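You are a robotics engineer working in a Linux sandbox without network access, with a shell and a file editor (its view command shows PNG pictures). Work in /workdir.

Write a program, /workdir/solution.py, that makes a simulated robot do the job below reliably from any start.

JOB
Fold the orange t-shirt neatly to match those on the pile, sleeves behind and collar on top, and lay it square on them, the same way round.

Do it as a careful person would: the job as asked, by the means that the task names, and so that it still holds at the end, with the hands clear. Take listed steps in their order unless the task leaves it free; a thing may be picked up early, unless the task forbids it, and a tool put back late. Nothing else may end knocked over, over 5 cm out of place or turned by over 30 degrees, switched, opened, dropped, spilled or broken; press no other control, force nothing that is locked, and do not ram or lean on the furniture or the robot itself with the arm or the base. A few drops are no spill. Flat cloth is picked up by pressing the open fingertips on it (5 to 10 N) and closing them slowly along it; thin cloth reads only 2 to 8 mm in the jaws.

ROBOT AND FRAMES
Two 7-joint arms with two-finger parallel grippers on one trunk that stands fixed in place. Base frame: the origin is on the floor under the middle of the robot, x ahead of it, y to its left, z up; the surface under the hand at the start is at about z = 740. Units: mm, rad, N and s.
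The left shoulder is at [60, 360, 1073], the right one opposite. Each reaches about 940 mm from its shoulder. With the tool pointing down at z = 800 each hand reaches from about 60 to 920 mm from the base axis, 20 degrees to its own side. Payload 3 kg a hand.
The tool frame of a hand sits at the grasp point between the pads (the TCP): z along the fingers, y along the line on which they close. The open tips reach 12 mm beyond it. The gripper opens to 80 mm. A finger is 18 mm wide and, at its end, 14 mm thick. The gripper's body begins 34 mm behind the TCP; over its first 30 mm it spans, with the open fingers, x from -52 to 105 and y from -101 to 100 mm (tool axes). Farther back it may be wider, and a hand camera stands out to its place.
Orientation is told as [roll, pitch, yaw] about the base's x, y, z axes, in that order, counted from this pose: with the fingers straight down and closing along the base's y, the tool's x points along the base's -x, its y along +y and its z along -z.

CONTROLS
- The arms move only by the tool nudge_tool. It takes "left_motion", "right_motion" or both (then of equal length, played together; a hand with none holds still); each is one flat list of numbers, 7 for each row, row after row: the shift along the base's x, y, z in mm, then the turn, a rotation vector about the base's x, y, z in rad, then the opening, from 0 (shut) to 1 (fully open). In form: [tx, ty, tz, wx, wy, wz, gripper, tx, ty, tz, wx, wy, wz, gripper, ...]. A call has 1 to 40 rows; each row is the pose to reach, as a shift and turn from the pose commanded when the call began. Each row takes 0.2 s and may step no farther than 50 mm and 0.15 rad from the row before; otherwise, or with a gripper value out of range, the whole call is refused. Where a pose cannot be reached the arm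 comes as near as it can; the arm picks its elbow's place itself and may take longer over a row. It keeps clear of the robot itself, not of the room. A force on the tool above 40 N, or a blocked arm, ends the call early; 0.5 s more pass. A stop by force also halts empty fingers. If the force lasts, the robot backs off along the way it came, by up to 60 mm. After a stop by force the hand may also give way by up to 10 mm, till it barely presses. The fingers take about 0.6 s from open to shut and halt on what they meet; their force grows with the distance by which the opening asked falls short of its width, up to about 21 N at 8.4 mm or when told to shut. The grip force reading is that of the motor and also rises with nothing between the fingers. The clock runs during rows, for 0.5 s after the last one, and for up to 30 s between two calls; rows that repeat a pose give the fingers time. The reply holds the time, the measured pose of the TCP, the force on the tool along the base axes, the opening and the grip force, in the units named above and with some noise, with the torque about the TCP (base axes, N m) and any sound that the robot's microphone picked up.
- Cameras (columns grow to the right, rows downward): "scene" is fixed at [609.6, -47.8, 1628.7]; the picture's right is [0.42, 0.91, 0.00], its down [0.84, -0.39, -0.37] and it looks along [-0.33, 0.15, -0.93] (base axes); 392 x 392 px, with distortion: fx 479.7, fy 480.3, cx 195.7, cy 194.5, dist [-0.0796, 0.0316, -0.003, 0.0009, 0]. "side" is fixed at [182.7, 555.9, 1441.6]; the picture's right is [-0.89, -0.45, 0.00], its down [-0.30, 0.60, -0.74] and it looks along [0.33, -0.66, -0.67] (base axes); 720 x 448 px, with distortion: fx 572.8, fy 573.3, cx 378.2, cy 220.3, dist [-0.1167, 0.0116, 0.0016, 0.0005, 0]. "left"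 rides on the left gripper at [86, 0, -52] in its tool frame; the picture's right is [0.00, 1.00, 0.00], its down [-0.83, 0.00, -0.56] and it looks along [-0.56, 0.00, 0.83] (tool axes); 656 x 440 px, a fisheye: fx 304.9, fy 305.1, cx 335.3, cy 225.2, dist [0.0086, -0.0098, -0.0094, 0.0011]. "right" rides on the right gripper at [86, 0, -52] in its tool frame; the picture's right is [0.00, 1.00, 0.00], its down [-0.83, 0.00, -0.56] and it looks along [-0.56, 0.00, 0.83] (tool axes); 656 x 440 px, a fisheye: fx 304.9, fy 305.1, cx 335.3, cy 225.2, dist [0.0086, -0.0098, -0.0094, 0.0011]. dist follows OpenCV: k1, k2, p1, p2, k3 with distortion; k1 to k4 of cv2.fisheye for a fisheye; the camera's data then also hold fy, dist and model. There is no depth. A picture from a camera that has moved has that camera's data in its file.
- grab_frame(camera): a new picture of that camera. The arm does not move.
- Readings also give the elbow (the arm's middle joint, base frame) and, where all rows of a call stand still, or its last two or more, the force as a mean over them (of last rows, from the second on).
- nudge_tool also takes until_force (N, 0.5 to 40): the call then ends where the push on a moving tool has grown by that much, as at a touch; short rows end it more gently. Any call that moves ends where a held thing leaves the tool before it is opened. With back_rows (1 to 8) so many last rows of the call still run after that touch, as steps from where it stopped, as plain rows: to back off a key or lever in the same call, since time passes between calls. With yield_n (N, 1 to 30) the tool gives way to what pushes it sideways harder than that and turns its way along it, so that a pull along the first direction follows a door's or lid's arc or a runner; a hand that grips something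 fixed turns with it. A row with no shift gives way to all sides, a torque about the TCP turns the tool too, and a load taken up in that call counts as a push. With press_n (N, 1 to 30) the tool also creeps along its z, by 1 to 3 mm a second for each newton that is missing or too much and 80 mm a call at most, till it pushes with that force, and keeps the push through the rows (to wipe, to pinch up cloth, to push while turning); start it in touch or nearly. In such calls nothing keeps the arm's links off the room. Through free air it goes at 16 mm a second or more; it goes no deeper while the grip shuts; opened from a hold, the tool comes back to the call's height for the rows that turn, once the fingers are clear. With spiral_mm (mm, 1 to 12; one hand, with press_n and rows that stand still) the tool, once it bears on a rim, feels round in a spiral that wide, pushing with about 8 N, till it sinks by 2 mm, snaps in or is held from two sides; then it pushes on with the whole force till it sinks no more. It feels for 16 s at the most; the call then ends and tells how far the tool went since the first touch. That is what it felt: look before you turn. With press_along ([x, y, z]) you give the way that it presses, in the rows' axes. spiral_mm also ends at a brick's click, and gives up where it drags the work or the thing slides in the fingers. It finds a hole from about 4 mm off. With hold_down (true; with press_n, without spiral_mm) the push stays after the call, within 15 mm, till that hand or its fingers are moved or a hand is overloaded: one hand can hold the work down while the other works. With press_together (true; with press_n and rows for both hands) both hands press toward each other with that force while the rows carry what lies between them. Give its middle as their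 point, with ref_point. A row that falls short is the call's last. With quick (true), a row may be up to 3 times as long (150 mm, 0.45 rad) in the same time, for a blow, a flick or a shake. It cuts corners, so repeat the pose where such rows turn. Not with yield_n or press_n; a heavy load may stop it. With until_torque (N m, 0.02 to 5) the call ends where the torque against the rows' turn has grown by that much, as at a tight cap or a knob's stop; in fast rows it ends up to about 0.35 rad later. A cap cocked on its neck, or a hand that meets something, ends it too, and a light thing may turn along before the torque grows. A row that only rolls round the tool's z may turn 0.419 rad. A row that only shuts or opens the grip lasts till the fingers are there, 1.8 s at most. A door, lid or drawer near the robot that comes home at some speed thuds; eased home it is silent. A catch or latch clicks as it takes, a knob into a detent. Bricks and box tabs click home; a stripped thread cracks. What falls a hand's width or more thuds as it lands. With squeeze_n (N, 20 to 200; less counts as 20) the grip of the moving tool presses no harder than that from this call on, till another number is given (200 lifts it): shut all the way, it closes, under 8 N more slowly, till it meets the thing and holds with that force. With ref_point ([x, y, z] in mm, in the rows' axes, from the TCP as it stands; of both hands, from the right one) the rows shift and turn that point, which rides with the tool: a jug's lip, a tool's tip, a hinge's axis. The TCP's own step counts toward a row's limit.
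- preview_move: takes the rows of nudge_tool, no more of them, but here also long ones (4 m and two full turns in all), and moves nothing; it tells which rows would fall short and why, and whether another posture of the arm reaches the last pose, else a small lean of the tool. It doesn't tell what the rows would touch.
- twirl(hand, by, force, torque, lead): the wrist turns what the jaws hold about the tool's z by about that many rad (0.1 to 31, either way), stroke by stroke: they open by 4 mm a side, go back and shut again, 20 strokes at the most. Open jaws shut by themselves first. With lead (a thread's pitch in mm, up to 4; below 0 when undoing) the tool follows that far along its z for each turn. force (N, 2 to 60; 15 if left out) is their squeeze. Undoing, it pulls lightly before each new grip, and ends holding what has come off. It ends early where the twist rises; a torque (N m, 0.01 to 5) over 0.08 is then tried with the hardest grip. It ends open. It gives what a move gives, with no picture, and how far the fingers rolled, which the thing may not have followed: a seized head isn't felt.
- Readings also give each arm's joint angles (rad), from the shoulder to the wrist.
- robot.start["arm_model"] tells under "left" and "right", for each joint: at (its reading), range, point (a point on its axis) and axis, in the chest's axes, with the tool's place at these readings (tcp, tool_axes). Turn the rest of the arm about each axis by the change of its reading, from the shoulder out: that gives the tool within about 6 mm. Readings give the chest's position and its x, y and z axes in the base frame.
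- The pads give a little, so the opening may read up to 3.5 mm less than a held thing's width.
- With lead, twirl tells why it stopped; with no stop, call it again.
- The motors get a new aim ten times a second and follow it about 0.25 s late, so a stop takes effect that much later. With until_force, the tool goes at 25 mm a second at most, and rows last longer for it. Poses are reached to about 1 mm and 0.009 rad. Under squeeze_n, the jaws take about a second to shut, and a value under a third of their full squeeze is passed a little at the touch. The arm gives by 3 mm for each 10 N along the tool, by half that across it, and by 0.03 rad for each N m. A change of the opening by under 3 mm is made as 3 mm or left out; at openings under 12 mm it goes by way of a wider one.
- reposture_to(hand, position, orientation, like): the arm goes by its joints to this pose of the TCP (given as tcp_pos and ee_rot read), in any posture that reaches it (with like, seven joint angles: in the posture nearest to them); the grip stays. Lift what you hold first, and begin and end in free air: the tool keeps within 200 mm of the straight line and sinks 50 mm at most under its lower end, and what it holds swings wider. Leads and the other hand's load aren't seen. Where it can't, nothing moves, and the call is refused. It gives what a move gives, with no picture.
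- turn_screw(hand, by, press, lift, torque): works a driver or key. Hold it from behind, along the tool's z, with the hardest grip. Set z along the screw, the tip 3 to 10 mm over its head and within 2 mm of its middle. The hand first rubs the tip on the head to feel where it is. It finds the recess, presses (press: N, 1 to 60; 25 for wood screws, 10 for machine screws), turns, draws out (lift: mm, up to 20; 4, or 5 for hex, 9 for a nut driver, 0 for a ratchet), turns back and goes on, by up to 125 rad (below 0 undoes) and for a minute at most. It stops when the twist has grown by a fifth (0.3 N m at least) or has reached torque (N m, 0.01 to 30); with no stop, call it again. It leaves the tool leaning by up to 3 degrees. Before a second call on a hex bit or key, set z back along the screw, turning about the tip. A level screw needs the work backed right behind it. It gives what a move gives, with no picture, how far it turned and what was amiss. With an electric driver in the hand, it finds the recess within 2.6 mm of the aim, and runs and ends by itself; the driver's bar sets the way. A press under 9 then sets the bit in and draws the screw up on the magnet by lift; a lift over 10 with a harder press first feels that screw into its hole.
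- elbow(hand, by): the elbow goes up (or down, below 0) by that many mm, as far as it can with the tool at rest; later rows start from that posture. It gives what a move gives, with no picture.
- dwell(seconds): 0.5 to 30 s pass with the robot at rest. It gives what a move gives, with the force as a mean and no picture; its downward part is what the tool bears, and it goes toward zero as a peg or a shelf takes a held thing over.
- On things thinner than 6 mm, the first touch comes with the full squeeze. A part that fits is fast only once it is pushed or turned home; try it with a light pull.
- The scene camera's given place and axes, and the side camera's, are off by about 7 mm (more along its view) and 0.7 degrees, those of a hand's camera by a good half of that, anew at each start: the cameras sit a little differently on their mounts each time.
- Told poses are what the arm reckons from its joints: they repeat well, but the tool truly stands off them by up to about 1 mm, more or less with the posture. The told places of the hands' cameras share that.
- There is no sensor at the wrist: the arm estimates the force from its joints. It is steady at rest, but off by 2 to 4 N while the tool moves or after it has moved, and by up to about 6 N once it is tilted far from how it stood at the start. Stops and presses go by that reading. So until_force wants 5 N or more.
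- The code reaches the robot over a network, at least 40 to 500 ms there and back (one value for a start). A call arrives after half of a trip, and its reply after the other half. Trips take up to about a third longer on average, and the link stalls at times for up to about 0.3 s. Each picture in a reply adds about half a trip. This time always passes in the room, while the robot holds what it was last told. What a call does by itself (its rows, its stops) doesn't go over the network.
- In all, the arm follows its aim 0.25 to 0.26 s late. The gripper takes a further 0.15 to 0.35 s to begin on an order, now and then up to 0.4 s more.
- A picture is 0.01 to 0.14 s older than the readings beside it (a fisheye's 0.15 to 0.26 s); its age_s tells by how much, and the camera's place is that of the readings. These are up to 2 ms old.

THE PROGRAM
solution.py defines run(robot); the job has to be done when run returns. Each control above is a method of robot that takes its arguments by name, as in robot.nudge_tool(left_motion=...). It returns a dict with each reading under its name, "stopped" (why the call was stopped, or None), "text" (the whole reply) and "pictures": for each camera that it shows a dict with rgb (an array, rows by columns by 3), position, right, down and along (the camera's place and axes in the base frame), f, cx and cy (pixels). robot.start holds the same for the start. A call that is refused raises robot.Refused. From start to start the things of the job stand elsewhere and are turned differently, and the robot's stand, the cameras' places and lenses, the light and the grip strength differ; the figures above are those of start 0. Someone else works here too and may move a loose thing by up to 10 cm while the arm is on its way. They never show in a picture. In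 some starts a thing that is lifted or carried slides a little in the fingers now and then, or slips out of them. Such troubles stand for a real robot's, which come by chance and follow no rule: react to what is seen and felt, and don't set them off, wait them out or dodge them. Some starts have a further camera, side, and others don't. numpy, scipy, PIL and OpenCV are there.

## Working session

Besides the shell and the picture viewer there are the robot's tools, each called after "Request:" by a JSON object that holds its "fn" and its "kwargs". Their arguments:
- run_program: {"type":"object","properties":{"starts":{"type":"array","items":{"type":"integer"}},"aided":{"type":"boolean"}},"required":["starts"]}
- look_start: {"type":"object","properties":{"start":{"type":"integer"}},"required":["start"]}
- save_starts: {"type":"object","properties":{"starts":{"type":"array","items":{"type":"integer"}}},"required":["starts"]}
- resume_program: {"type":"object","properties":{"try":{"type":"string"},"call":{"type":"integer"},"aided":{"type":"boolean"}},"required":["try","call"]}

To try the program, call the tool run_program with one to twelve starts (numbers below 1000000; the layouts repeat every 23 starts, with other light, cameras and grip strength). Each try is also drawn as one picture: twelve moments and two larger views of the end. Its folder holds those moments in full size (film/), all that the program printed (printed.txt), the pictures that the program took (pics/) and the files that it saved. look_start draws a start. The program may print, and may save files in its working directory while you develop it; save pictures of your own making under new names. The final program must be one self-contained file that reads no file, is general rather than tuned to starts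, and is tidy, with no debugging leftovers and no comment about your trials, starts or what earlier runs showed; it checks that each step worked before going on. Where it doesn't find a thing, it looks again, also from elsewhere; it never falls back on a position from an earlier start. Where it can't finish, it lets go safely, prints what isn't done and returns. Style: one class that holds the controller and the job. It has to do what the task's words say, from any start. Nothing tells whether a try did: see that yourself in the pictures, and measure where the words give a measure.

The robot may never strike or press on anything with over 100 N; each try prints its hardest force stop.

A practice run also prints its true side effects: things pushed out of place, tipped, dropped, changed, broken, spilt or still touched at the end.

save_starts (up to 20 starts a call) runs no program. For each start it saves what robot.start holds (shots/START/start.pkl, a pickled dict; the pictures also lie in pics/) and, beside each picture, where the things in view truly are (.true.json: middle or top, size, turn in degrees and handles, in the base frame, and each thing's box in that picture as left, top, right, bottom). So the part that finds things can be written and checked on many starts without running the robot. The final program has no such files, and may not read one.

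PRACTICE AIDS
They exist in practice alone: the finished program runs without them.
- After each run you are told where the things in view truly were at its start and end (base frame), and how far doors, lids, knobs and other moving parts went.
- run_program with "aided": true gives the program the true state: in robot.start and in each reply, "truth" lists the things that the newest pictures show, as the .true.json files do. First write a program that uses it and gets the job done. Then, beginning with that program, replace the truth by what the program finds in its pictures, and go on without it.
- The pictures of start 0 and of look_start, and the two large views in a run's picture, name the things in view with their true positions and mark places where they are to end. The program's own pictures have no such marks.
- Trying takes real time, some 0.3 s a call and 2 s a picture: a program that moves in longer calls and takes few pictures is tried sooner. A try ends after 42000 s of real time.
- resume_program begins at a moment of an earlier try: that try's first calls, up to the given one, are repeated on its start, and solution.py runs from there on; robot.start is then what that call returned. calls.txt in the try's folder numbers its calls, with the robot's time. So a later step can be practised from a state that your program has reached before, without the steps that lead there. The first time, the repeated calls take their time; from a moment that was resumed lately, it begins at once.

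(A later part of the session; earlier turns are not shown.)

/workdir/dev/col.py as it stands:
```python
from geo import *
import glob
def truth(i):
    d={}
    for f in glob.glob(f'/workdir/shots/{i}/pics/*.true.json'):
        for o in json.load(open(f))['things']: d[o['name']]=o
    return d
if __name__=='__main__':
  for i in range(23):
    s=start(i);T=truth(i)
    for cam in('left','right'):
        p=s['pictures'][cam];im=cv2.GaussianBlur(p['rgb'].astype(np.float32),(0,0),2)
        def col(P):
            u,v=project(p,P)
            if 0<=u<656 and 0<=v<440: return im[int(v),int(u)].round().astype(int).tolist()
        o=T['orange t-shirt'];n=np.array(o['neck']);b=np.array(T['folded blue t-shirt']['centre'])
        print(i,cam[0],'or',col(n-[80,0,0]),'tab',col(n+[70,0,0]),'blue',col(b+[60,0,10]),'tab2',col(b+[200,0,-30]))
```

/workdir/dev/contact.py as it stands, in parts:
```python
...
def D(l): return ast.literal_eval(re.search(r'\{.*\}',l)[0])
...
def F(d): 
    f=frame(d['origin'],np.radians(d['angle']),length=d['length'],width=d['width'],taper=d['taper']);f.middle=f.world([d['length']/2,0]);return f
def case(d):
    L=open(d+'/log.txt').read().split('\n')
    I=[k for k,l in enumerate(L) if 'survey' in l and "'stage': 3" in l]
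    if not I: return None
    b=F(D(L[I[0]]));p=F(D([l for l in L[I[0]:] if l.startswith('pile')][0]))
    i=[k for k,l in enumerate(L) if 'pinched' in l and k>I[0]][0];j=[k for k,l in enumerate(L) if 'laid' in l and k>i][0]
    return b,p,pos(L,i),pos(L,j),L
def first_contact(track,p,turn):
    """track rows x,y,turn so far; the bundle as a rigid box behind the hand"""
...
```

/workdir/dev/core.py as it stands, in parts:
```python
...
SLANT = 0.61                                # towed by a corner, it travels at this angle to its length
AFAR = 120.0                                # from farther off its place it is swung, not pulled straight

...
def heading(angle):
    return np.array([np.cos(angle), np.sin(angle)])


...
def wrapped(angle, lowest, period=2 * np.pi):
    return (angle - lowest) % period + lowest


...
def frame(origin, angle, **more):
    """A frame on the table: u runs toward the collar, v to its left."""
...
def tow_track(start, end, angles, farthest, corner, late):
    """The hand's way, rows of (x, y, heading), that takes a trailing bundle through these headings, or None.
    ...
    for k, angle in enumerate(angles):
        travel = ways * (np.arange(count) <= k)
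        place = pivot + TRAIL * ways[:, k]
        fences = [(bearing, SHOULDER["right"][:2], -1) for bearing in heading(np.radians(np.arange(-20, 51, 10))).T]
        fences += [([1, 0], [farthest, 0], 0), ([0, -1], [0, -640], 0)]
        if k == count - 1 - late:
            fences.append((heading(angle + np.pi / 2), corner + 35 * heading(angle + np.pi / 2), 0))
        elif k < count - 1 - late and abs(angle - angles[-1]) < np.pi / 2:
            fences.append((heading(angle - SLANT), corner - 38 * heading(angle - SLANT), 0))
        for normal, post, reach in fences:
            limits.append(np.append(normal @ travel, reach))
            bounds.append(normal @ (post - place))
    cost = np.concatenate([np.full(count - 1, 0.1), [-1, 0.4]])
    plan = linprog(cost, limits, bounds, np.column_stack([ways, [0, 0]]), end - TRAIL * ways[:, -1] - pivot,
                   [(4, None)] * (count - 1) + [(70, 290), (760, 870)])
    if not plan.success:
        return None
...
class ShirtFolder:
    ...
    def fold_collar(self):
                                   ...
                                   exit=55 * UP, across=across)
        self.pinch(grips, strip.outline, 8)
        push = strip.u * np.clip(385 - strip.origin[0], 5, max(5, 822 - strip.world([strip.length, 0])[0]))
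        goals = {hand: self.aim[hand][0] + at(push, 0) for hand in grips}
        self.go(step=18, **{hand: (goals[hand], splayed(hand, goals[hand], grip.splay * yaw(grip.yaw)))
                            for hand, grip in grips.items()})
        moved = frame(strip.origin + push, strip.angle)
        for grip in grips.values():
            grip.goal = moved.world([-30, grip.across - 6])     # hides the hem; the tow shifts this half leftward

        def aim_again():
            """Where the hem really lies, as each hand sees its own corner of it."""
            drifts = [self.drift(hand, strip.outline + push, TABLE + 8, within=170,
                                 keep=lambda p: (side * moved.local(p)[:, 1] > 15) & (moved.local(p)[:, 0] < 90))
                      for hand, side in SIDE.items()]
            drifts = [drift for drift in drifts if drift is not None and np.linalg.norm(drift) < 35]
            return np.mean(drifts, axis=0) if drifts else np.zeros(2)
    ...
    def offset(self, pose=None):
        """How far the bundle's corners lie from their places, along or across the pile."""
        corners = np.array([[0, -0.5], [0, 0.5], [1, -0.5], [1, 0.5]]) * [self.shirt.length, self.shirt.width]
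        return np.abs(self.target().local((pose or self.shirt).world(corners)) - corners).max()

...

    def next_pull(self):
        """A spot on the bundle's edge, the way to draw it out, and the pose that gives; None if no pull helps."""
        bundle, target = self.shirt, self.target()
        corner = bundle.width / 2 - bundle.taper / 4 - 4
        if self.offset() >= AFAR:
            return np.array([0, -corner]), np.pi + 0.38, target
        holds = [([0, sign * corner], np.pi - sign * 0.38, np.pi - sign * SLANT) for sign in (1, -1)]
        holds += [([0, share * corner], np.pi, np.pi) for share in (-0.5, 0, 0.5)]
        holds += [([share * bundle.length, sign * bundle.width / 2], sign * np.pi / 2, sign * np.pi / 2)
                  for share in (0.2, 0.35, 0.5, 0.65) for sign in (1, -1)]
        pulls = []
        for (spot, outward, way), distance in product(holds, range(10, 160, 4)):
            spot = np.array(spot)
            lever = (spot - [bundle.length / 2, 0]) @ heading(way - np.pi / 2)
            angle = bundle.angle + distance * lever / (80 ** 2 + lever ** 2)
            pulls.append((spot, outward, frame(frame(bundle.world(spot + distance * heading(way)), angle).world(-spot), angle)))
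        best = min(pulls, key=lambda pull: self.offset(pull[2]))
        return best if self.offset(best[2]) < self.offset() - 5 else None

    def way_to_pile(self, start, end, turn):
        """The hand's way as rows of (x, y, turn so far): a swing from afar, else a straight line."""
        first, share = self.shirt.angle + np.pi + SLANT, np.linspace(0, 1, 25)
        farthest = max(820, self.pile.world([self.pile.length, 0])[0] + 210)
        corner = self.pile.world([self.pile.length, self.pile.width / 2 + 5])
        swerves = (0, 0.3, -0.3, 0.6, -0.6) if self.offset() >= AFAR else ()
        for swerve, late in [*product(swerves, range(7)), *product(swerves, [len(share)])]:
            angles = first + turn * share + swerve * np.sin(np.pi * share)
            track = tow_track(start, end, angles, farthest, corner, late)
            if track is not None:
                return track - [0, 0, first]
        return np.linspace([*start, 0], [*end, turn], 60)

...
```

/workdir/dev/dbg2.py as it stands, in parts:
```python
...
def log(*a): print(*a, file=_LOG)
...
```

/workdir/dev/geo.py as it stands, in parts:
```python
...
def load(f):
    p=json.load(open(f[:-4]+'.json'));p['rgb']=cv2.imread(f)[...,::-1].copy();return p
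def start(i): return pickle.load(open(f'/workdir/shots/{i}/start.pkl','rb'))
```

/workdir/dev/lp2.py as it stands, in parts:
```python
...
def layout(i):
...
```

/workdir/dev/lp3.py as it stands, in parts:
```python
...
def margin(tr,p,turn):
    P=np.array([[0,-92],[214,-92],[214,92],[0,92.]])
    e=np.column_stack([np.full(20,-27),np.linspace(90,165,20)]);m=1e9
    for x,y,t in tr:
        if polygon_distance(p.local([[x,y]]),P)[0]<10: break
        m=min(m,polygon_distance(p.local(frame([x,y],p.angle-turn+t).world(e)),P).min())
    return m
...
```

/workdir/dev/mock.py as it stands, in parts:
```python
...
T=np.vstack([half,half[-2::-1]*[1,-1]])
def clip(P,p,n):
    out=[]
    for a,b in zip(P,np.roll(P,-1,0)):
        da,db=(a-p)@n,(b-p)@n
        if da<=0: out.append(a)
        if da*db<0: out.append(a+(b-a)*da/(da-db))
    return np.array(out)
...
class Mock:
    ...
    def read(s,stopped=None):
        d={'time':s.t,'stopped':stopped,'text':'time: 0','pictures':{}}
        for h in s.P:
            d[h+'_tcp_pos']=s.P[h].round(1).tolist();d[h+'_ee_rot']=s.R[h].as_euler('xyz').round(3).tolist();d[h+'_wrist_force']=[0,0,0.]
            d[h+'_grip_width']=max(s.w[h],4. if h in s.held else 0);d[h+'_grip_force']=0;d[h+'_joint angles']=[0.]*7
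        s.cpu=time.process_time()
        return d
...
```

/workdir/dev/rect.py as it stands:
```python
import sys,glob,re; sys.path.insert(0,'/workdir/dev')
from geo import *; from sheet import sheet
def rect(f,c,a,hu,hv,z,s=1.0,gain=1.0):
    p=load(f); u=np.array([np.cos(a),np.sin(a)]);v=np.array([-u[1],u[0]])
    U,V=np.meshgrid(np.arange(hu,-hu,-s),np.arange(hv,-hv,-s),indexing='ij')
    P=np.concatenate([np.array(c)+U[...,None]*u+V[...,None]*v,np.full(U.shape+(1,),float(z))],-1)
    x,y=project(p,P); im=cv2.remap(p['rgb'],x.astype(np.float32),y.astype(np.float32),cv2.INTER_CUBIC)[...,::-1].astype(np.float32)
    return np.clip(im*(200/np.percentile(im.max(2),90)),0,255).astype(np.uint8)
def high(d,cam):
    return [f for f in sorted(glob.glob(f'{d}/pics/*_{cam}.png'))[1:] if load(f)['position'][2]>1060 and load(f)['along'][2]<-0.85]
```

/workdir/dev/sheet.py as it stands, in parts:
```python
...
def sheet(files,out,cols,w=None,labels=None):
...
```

View /tmp/a.png

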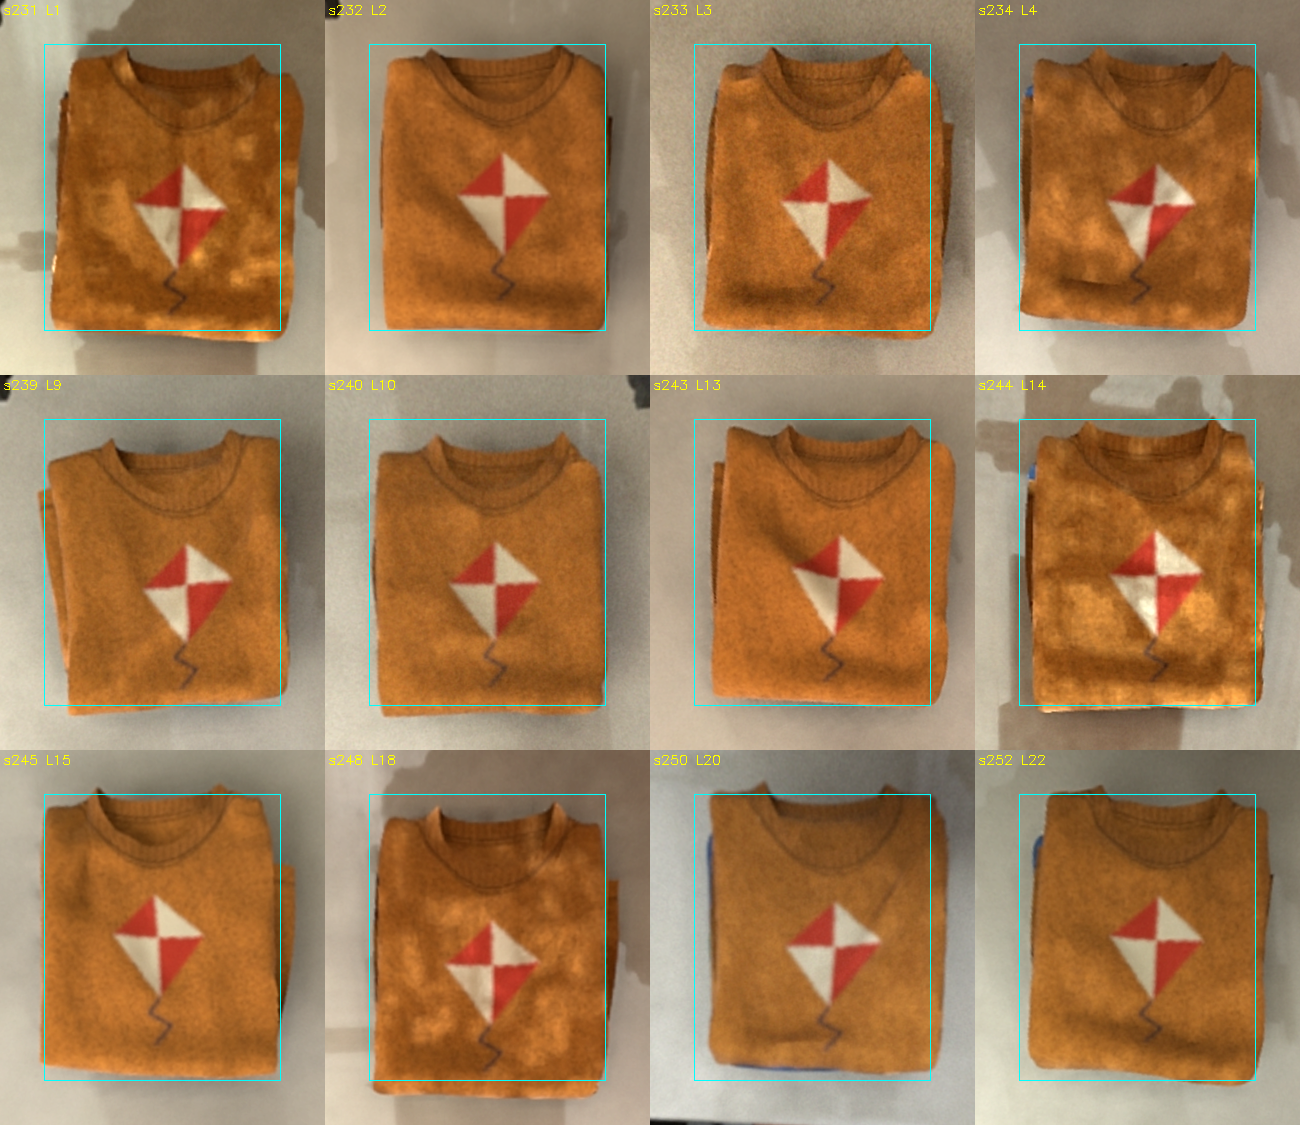

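```bash
cd /workdir; cp dev/core.py dev/core_r6.py; cat > dev/fitturn.py <<'E'
import sys; sys.path.insert(0,'/workdir/dev')
from contact import *
import core_r5, core_r6
from lp3 import margin
def load_runs(runs):
  R=[]
  for d in sum([sorted(glob.glob(f'runs/{r}_start*')) for r in runs],[]):
    c=case(d)
    if not c: continue
    b,p,held,end,L=c
    done=[l for l in L if l.startswith('done')]
    if not done: continue
    f=F(D(done[0]));w=ast.literal_eval(re.search(r'\[\[.*\]\]',[l for l in L if '   way' in l][0])[0]);n=int([l for l in L if '   way' in l][0].split()[1])
    turn=wrapped(p.angle-b.angle,-1.5*np.pi);first=b.angle+np.pi+SLANT;far=max(820,p.world([p.length,0])[0]+210);A=first+turn*np.linspace(0,1,25)
    s,e=np.array(w[0][:2]),np.array(w[-1][:2]);late=-1
    if '012' in d: tr=core_r5.tow_track(s,e,A,far)
    else:
        for late in range(7):
            tr=core_r6.tow_track(s,e,A,far,p.world([p.length,p.width/2+5]),late)
            if tr is not None: break
    R.append(dict(d=d,b=b,p=p,f=f,tr=tr,late=late,n=n,turn=turn,first=first,end=end,err=np.degrees(wrapped(f.angle-p.angle,-np.pi))))
  return R
def sim(r,T0,T1,S):
    tr=r['tr'];a=r['b'].angle+np.pi+S;p=r['p'];half=np.array([p.length,p.width])/2
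    off=np.linalg.norm(np.maximum(np.abs(p.local(tr[:,:2])-half*[1,0])-half,0),axis=1)
    for k in range(1,len(tr)):
        d=tr[k,:2]-tr[k-1,:2];a+=(d@heading(a+np.pi/2))/(T0 if off[k]>0 else T1)
    return np.degrees(wrapped(a-np.pi-S-p.angle,-np.pi))
if __name__=='__main__':
    R=load_runs(sys.argv[1:])
    fit=least_squares(lambda x:[sim(r,*x)-r['err'] for r in R]+[(x[0]-165)/20,(x[1]-165)/40],[165,165,.61],x_scale=[10,10,.05],loss='soft_l1',f_scale=2);print(fit.x)
    for r in R:
        tr=r['tr'].copy();tr[:,2]-=r['first'];f,p,b=r['f'],r['p'],r['b']
        print(r['d'][5:],'late',r['late'],len(r['tr'])-r['n'],'margin %.0f'%margin(tr,p,r['turn']),'err %.1f model0 %.1f fit %.1f'%(r['err'],sim(r,165,165,.61),sim(r,*fit.x)),'end',f.local(r['end']).round(),'endp',p.local(r['end']).round(),'taper %.0f %.0f'%(b.taper,f.taper),'W %.0f'%b.width)
E
python3 dev/fitturn.py 012 013; awk '/edge \(/{f=1} f' runs/013_start239/log.txt | grep -v -E "grab_frame|TEXT|^done|^pile" | sed -E 's/ j\[[^]]*\]//g; s/real=[0-9]+ //; s/; the commanded pose is now the measured one//' | cut -c1-260 | head -14; ls runs/013_start239/pics | grep png | tail -12
```

```text
[167.71007389  98.52000003   0.60690057]
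012_start117 late -1 0 margin 41 err -1.8 model0 -0.0 fit 0.3 end [ 31. -74.] endp [ 12. -75.] taper 7 17 W 184
012_start120 late -1 0 margin 55 err 0.9 model0 -0.0 fit 0.2 end [ 31. -73.] endp [ 23. -73.] taper -12 -10 W 186
012_start122 late -1 0 margin 54 err 0.5 model0 -0.0 fit 0.2 end [ 25. -73.] endp [ 18. -72.] taper -2 -7 W 182
012_start128 late -1 -1 margin 21 err 0.5 model0 -0.0 fit 0.3 end [ 30. -65.] endp [ 29. -68.] taper 6 11 W 179
012_start129 late -1 0 margin 39 err 3.8 model0 0.0 fit 0.3 end [ 25. -83.] endp [ 10. -75.] taper 0 13 W 182
012_start131 late -1 1 margin 53 err 1.5 model0 -0.0 fit 0.3 end [ 30. -73.] endp [ 21. -74.] taper -10 -0 W 188
012_start135 late -1 0 margin 39 err 5.0 model0 0.0 fit 0.3 end [ 26. -73.] endp [ 11. -75.] taper -5 7 W 186
012_start137 late -1 0 margin -8 err 0.2 model0 -0.0 fit -0.0 end [ 27. -79.] endp [ 16. -73.] taper -13 6 W 179
013_start231 late 1 0 margin 23 err -3.6 model0 -0.1 fit -1.3 end [ 30. -79.] endp [ 20. -81.] taper -9 6 W 185
013_start232 late 0 0 margin 47 err -0.6 model0 -0.0 fit 0.3 end [ 27. -73.] endp [ 22. -77.] taper -8 4 W 180
013_start233 late 2 0 margin 22 err -5.5 model0 -0.0 fit -3.4 end [ 29. -78.] endp [ 20. -82.] taper -18 -7 W 185
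013_start234 late 3 0 margin 16 err -5.0 model0 -0.0 fit -5.5 end [ 23. -74.] endp [ 23. -79.] taper -10 15 W 182
013_start239 late 0 0 margin 25 err 8.2 model0 -0.0 fit 0.3 end [ 20. -70.] endp [ 24. -74.] taper 9 16 W 181
013_start240 late 0 0 margin 45 err 0.5 model0 -0.0 fit 0.3 end [ 29. -75.] endp [ 20. -80.] taper -10 -1 W 182
013_start243 late 1 0 margin 21 err -1.7 model0 -0.1 fit -1.4 end [ 27. -73.] endp [ 21. -80.] taper -4 10 W 183
013_start244 late 0 0 margin 48 err -0.2 model0 -0.0 fit 0.3 end [ 32. -72.] endp [ 25. -79.] taper -10 4 W 182
013_start245 late 3 0 margin 21 err -4.8 model0 -0.1 fit -4.5 end [ 31. -77.] endp [ 18. -81.] taper -2 -1 W 189
013_start248 late 1 0 margin 23 err -5.8 model0 -0.1 fit -1.3 end [ 31. -78.] endp [ 20. -81.] taper -19 -3 W 183
013_start250 late 0 0 margin 52 err -3.9 model0 -0.0 fit 0.3 end [ 22. -68.] endp [ 25. -75.] taper -4 6 W 177
013_start252 late 3 0 margin 24 err -3.0 model0 -0.1 fit -4.7 end [ 26. -78.] endp [ 19. -82.] taper -15 -2 W 185
   edge (array([  0., -84.]), 3.52, 'to 0') offset 639 mounts {'left': (np.float64(0.0), [2.0, -1.0, 4.0]), 'right': (np.float64(0.02), [0.0, 0.0, -5.0])}
#55 t=103.3 rows=19  | r [496.8, 112.0, 806.9] r[8, 0, 128] Fz1.0 w50.0 g0
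   drift right [0.8 8.1]
#57 t=104.7 rows=2  | r [501.3, 116.0, 770.3] r[8, 0, 128] Fz1.3 w50.0 g0
#58 t=109.5 rows=26 stopped in row 19 (right hand): the held thing left the tool | r [490.4, 106.7, 761.5] r[8, 0, 128] Fz4.5 w9.4 g9
#59 t=121.3 rows=5  | r [490.1, 106.4, 760.1] r[8, 0, 128] Fz8.0 w8.4 g17
#60 t=123.0 rows=5  | r [489.1, 105.6, 765.1] r[8, 0, 128] Fz1.3 w8.0 g16
   pinched right
   way 341 [[482.4, 94.8, -0.0], [587.9, 162.0, -0.1], [713.4, 186.5, -0.6], [787.9, 70.6, -1.2], [843.9, -53.8, -1.7], [863.8, -189.1, -2.1], [861.6, -346.0, -2.3], [744.9, -383.4, -3.1], [596.1, -408.3, -3.5], [471.3, -490.7, -3.5]]
#61 t=124.0 rows=2  | r [481.6, 94.8, 799.1] r[0, 0, 128] Fz0.3 w8.0 g16
#62 t=133.0 rows=40  | r [857.2, -325.5, 800.1] r[0, -2, -4] Fz0.8 w7.3 g13
#63 t=135.8 rows=11  | r [710.6, -364.5, 849.4] r[0, 0, -61] Fz0.7 w7.0 g12
   drift right [ 5.9 -2. ]
#65 t=139.4 rows=13  | r [470.3, -491.3, 806.5] r[0, 0, -70] Fz3.5 w7.0 g12
047_right.png
057_left.png
058_right.png
066_left.png
068_right.png
071_right.png
082_right.png
088_right.png
089_right.png
091_right.png
102_right.png
103_right.png
```

```bash
cd /workdir; cat > dev/gate.py <<'E'
import sys; sys.path.insert(0,'/workdir/dev')
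from rect import *
run=sys.argv[1];ims=[];lab=[]
for s in sys.argv[2:]:
    d=f'runs/{run}_start{s}';L=open(d+'/log.txt').read().split('\n')
    k=[i for i,l in enumerate(L) if '   way' in l][0];e=[i for i,l in enumerate(L) if '   edge' in l][0]
    print(s,re.findall(r'row (\d+) ',' '.join(l for l in L[e:k] if 'TEXT' not in l)),re.findall(r'w[\d.]+ g\d+',' '.join(L[e:k]))[2:])
    F=[f for f in sorted(glob.glob(d+'/pics/*_right.png'))[3:] if 860<load(f)['position'][2]<930 and load(f)['position'][1]<-150 and int(f[-13:-10])>65]
    im=cv2.imread(F[0]).astype(np.float32);ims.append(np.clip(im*200/np.percentile(im.max(2),90),0,255).astype(np.uint8)[::1,::1]);lab.append(s+' '+F[0][-13:-10])
sheet([cv2.resize(i,None,fx=.66,fy=.66,interpolation=cv2.INTER_AREA) for i in ims],'/tmp/a.png',4,None,lab)
E
python3 dev/gate.py 013 231 232 233 234 239 240 243 244 245 248 250 252
```

```text
231 [] ['w7.0 g23', 'w6.8 g22']
232 [] ['w7.8 g15', 'w7.5 g14']
233 [] ['w7.1 g18', 'w7.1 g17']
234 ['17'] ['w15.8 g3', 'w7.5 g20', 'w7.5 g21']
239 ['19'] ['w9.4 g9', 'w8.4 g17', 'w8.0 g16']
240 [] ['w7.5 g14', 'w7.3 g13']
243 [] ['w7.6 g17', 'w7.4 g15']
244 [] ['w8.1 g22', 'w8.1 g22']
245 [] ['w7.7 g20', 'w7.5 g19']
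248 [] ['w8.1 g10', 'w7.6 g8']
250 ['17'] ['w13.2 g4', 'w7.7 g18', 'w7.2 g15']
252 [] ['w6.2 g26', 'w6.2 g25']
```

View /tmp/a.png

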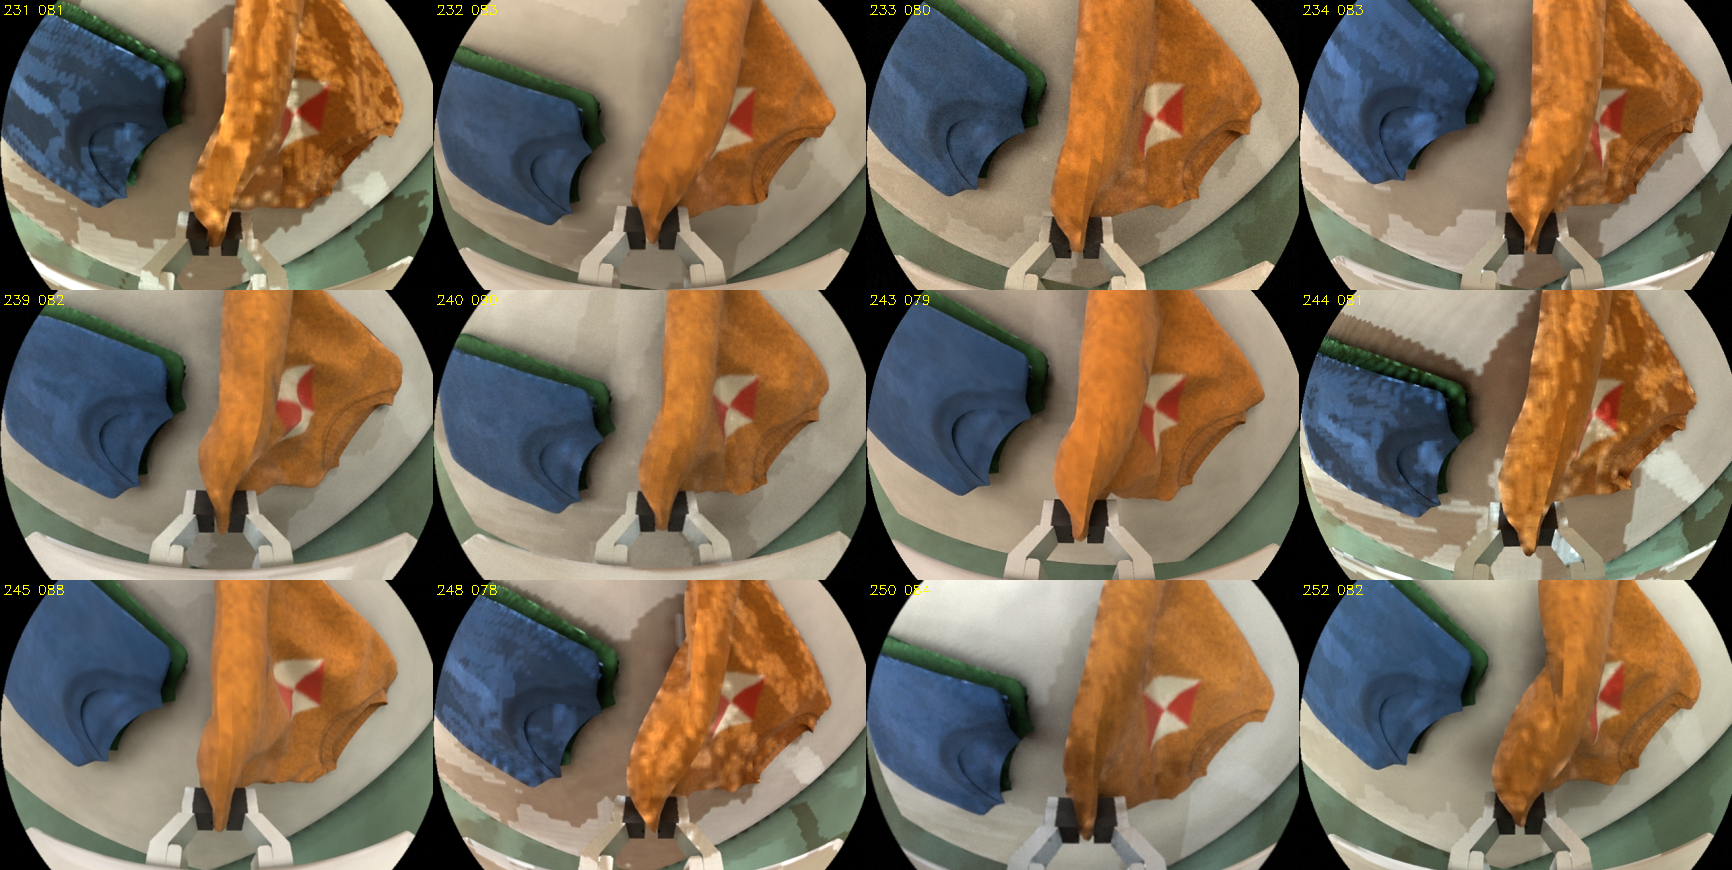

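```bash
cd /workdir; cat > /tmp/ed.py <<'E'
s=open('/workdir/dev/core.py').read()
def rep(a,b,n=1):
    global s
    assert s.count(a)==n,(s.count(a),a)
    s=s.replace(a,b)
def between(a,b,new):
    global s
    i=s.index(a);j=s.index(b,i);s=s[:i]+new+s[j:]
rep('''            angles = first + turn * share + swerve * np.sin(np.pi * share)
''','''            short = 0.065 if late else 0.0      # on the pile the bundle swivels more readily
            angles = first + (turn + short) * share + swerve * np.sin(np.pi * share)
''')
between('    def next_pull','    def way_to_pile','''    def next_pull(self):
        """A spot on the bundle's edge, the way that edge faces, and the pose to draw it to; None if no pull helps."""
        bundle, target = self.shirt, self.target()
        corner = bundle.width / 2 - bundle.taper / 4 - 4
        if self.offset() >= AFAR:
            return np.array([0, -corner]), np.pi + 0.38, frame(target.world([0, 4]), target.angle)
        holds = [([0, sign * corner], np.pi - sign * 0.38, np.pi - sign * SLANT) for sign in (1, -1)]
        holds += [([0, share * corner], np.pi, np.pi) for share in (-0.5, 0, 0.5)]
        holds += [([share * bundle.length, sign * bundle.width / 2], sign * np.pi / 2, sign * np.pi / 2)
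                  for share in (0.2, 0.35, 0.5, 0.65) for sign in (1, -1)]
        best, least = None, self.offset() - 4
        for (spot, outward, way), distance in product(holds, range(10, 160, 4)):
            spot = np.array(spot)
            lever = (spot - [bundle.length / 2, 0]) @ heading(way - np.pi / 2)
            angle = bundle.angle + distance * lever / (GYRATION ** 2 + lever ** 2)
            pose = frame(frame(bundle.world(spot + distance * heading(way)), angle).world(-spot), angle)
            cost = self.offset(pose) + 0.06 * spot[0]       # far from the fold, a pull slides the halves apart
            if cost < least:
                best, least = (spot, outward, pose), cost
        return best

''')
rep("AFAR = 120.0 ","GYRATION = 80.0                             # the radius at which friction resists its turning\nAFAR = 120.0 ")
rep("grip.across - 6])     # hides the hem; the tow shifts this half leftward","grip.across - 8])     # hides the hem; the tow shifts this half leftward")
open('/workdir/dev/core.py','w').write(s)
E
python3 /tmp/ed.py; cat dev/core.py dev/dbg2.py > solution.py; cat > /tmp/t.py <<'E'
import sys; sys.path.insert(0,'/workdir/dev')
from core import *
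from lp2 import layout,plot
from lp3 import margin
from contact import first_contact
from geo import start
class R: pass
r=R();r.start=start(0);r.Refused=KeyError;J=ShirtFolder(r);C=[]
import core;T=core.tow_track
def spy(*a):
    global late;late=a[-1];return T(*a)
core.tow_track=spy
for i in range(23):
    b,p,held,end,neck=layout(i);b.taper=0;J.shirt=b;J.pile=p;turn=wrapped(p.angle-b.angle,-1.5*np.pi)
    tr=J.way_to_pile(b.world([50,-65]),p.world([22,-75]),turn)
    if late: print(i,late,'margin %.0f'%margin(tr,p,turn),first_contact(tr,p,turn),'r %.0f'%np.linalg.norm(tr[:,:2]-[60,-360],axis=1).max())
    else: print(i,'margin %.0f'%margin(tr,p,turn),end='; ')
E
python3 /tmp/t.py; cd /tmp; python3 /workdir/dev/mock.py 4 9 | cut -c1-150
```

```text
0 margin 52; 1 1 margin 27 hand [241.  83.] lag   9  contact on bundle [-27.   8.] at pile [213.  87.] r 860
2 margin 48; 3 2 margin 22 hand [248.  73.] lag  21  contact on bundle [-27.  29.] at pile [213.  90.] r 791
4 3 margin 7 hand [250.  78.] lag  31  contact on bundle [-27.  29.] at pile [212.  89.] r 809
5 margin 51; 6 margin 51; 7 margin 53; 8 margin 52; 9 margin 25; 10 margin 48; 11 margin 48; 12 margin 45; 13 1 margin 21 hand [244.  70.] lag  13  contact on bundle [-27.  23.] at pile [212.  87.] r 767
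14 margin 48; 15 3 margin 14 hand [250.  77.] lag  28  contact on bundle [-27.  29.] at pile [212.  90.] r 803
16 margin 51; 17 margin 48; 18 1 margin 27 hand [241.  83.] lag   8  contact on bundle [-27.   8.] at pile [213.  87.] r 865
19 margin 53; 20 margin 48; 21 margin 49; 22 2 margin 31 hand [245.  81.] lag  21  contact on bundle [-27.  18.] at pile [213.  88.] r 866
The shirt lies folded on the pile.
== start 4 time 127.4 cpu 3.7 calls 76 164
Not done: the shirt is not folded neatly: its halves lie askew.
== start 9 time 163.5 cpu 3.9 calls 101 170
```

```bash
cd /workdir; sed -i 's/corner - 38 \* heading/corner - 42 * heading/' dev/core.py; cat dev/core.py dev/dbg2.py > solution.py; python3 /tmp/t.py; cd /tmp; python3 /workdir/dev/mock.py 9 | cut -c1-150; grep -E "RESULT|edge|TROUBLE|stage.: 3" /tmp/log.txt | cut -c1-170
```

```text
0 margin 52; 1 1 margin 28 hand [242.  83.] lag   9  contact on bundle [-27.   8.] at pile [214.  87.] r 862
2 margin 49; 3 2 margin 31 hand [248.  75.] lag  21  contact on bundle [-27.  29.] at pile [212.  92.] r 807
4 3 margin 7 hand [250.  80.] lag  30  contact on bundle [-27.  29.] at pile [212.  91.] r 835
5 margin 51; 6 margin 50; 7 margin 53; 8 margin 52; 9 1 margin 27 hand [244.  77.] lag  11  contact on bundle [-27.  18.] at pile [214.  90.] r 829
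10 margin 48; 11 margin 48; 12 margin 45; 13 1 margin 26 hand [243.  72.] lag  13  contact on bundle [-27.  23.] at pile [212.  89.] r 782
14 margin 48; 15 3 margin 13 hand [249.  79.] lag  28  contact on bundle [-27.  29.] at pile [211.  91.] r 815
16 margin 51; 17 margin 48; 18 1 margin 28 hand [240.  84.] lag   8  contact on bundle [-27.   3.] at pile [212.  83.] r 865
19 margin 53; 20 margin 48; 21 margin 49; 22 2 margin 48 hand [234. 103.] lag  20  contact on bundle [-27.  -7.] at pile [211.  87.] r 866
The shirt lies folded on the pile.
== start 9 time 163.3 cpu 3.5 calls 101 170
   survey {'origin': [578.5, 54.4], 'angle': 196.3, 'length': 203.3, 'width': 195.2, 'taper': 0.7, 'ragged': 0.5, 'collar': 17.1, 'jut': 1.0, 'stage': 3}
   edge (array([  0., -93.]), 3.52, 'to 4') offset 663 mounts {'left': (np.float64(0.03), [0.0, 0.0, -0.0]), 'right': (np.float64(0.03), [0.0, 0.0, -0.0])}
   RESULT off 22 origin [2. 8.] turn 3.7 size 205 x 198 taper -1 collar 16 jut 1
   edge (array([  0., -95.]), 3.52, 'to 8') offset 22 mounts {'left': (np.float64(0.03), [0.0, 0.0, -0.0]), 'right': (np.float64(0.03), [0.0, 0.0, -0.0])}
   RESULT off 11 origin [-9. -3.] turn 1.5 size 206 x 197 taper -0 collar -19 jut 1
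```

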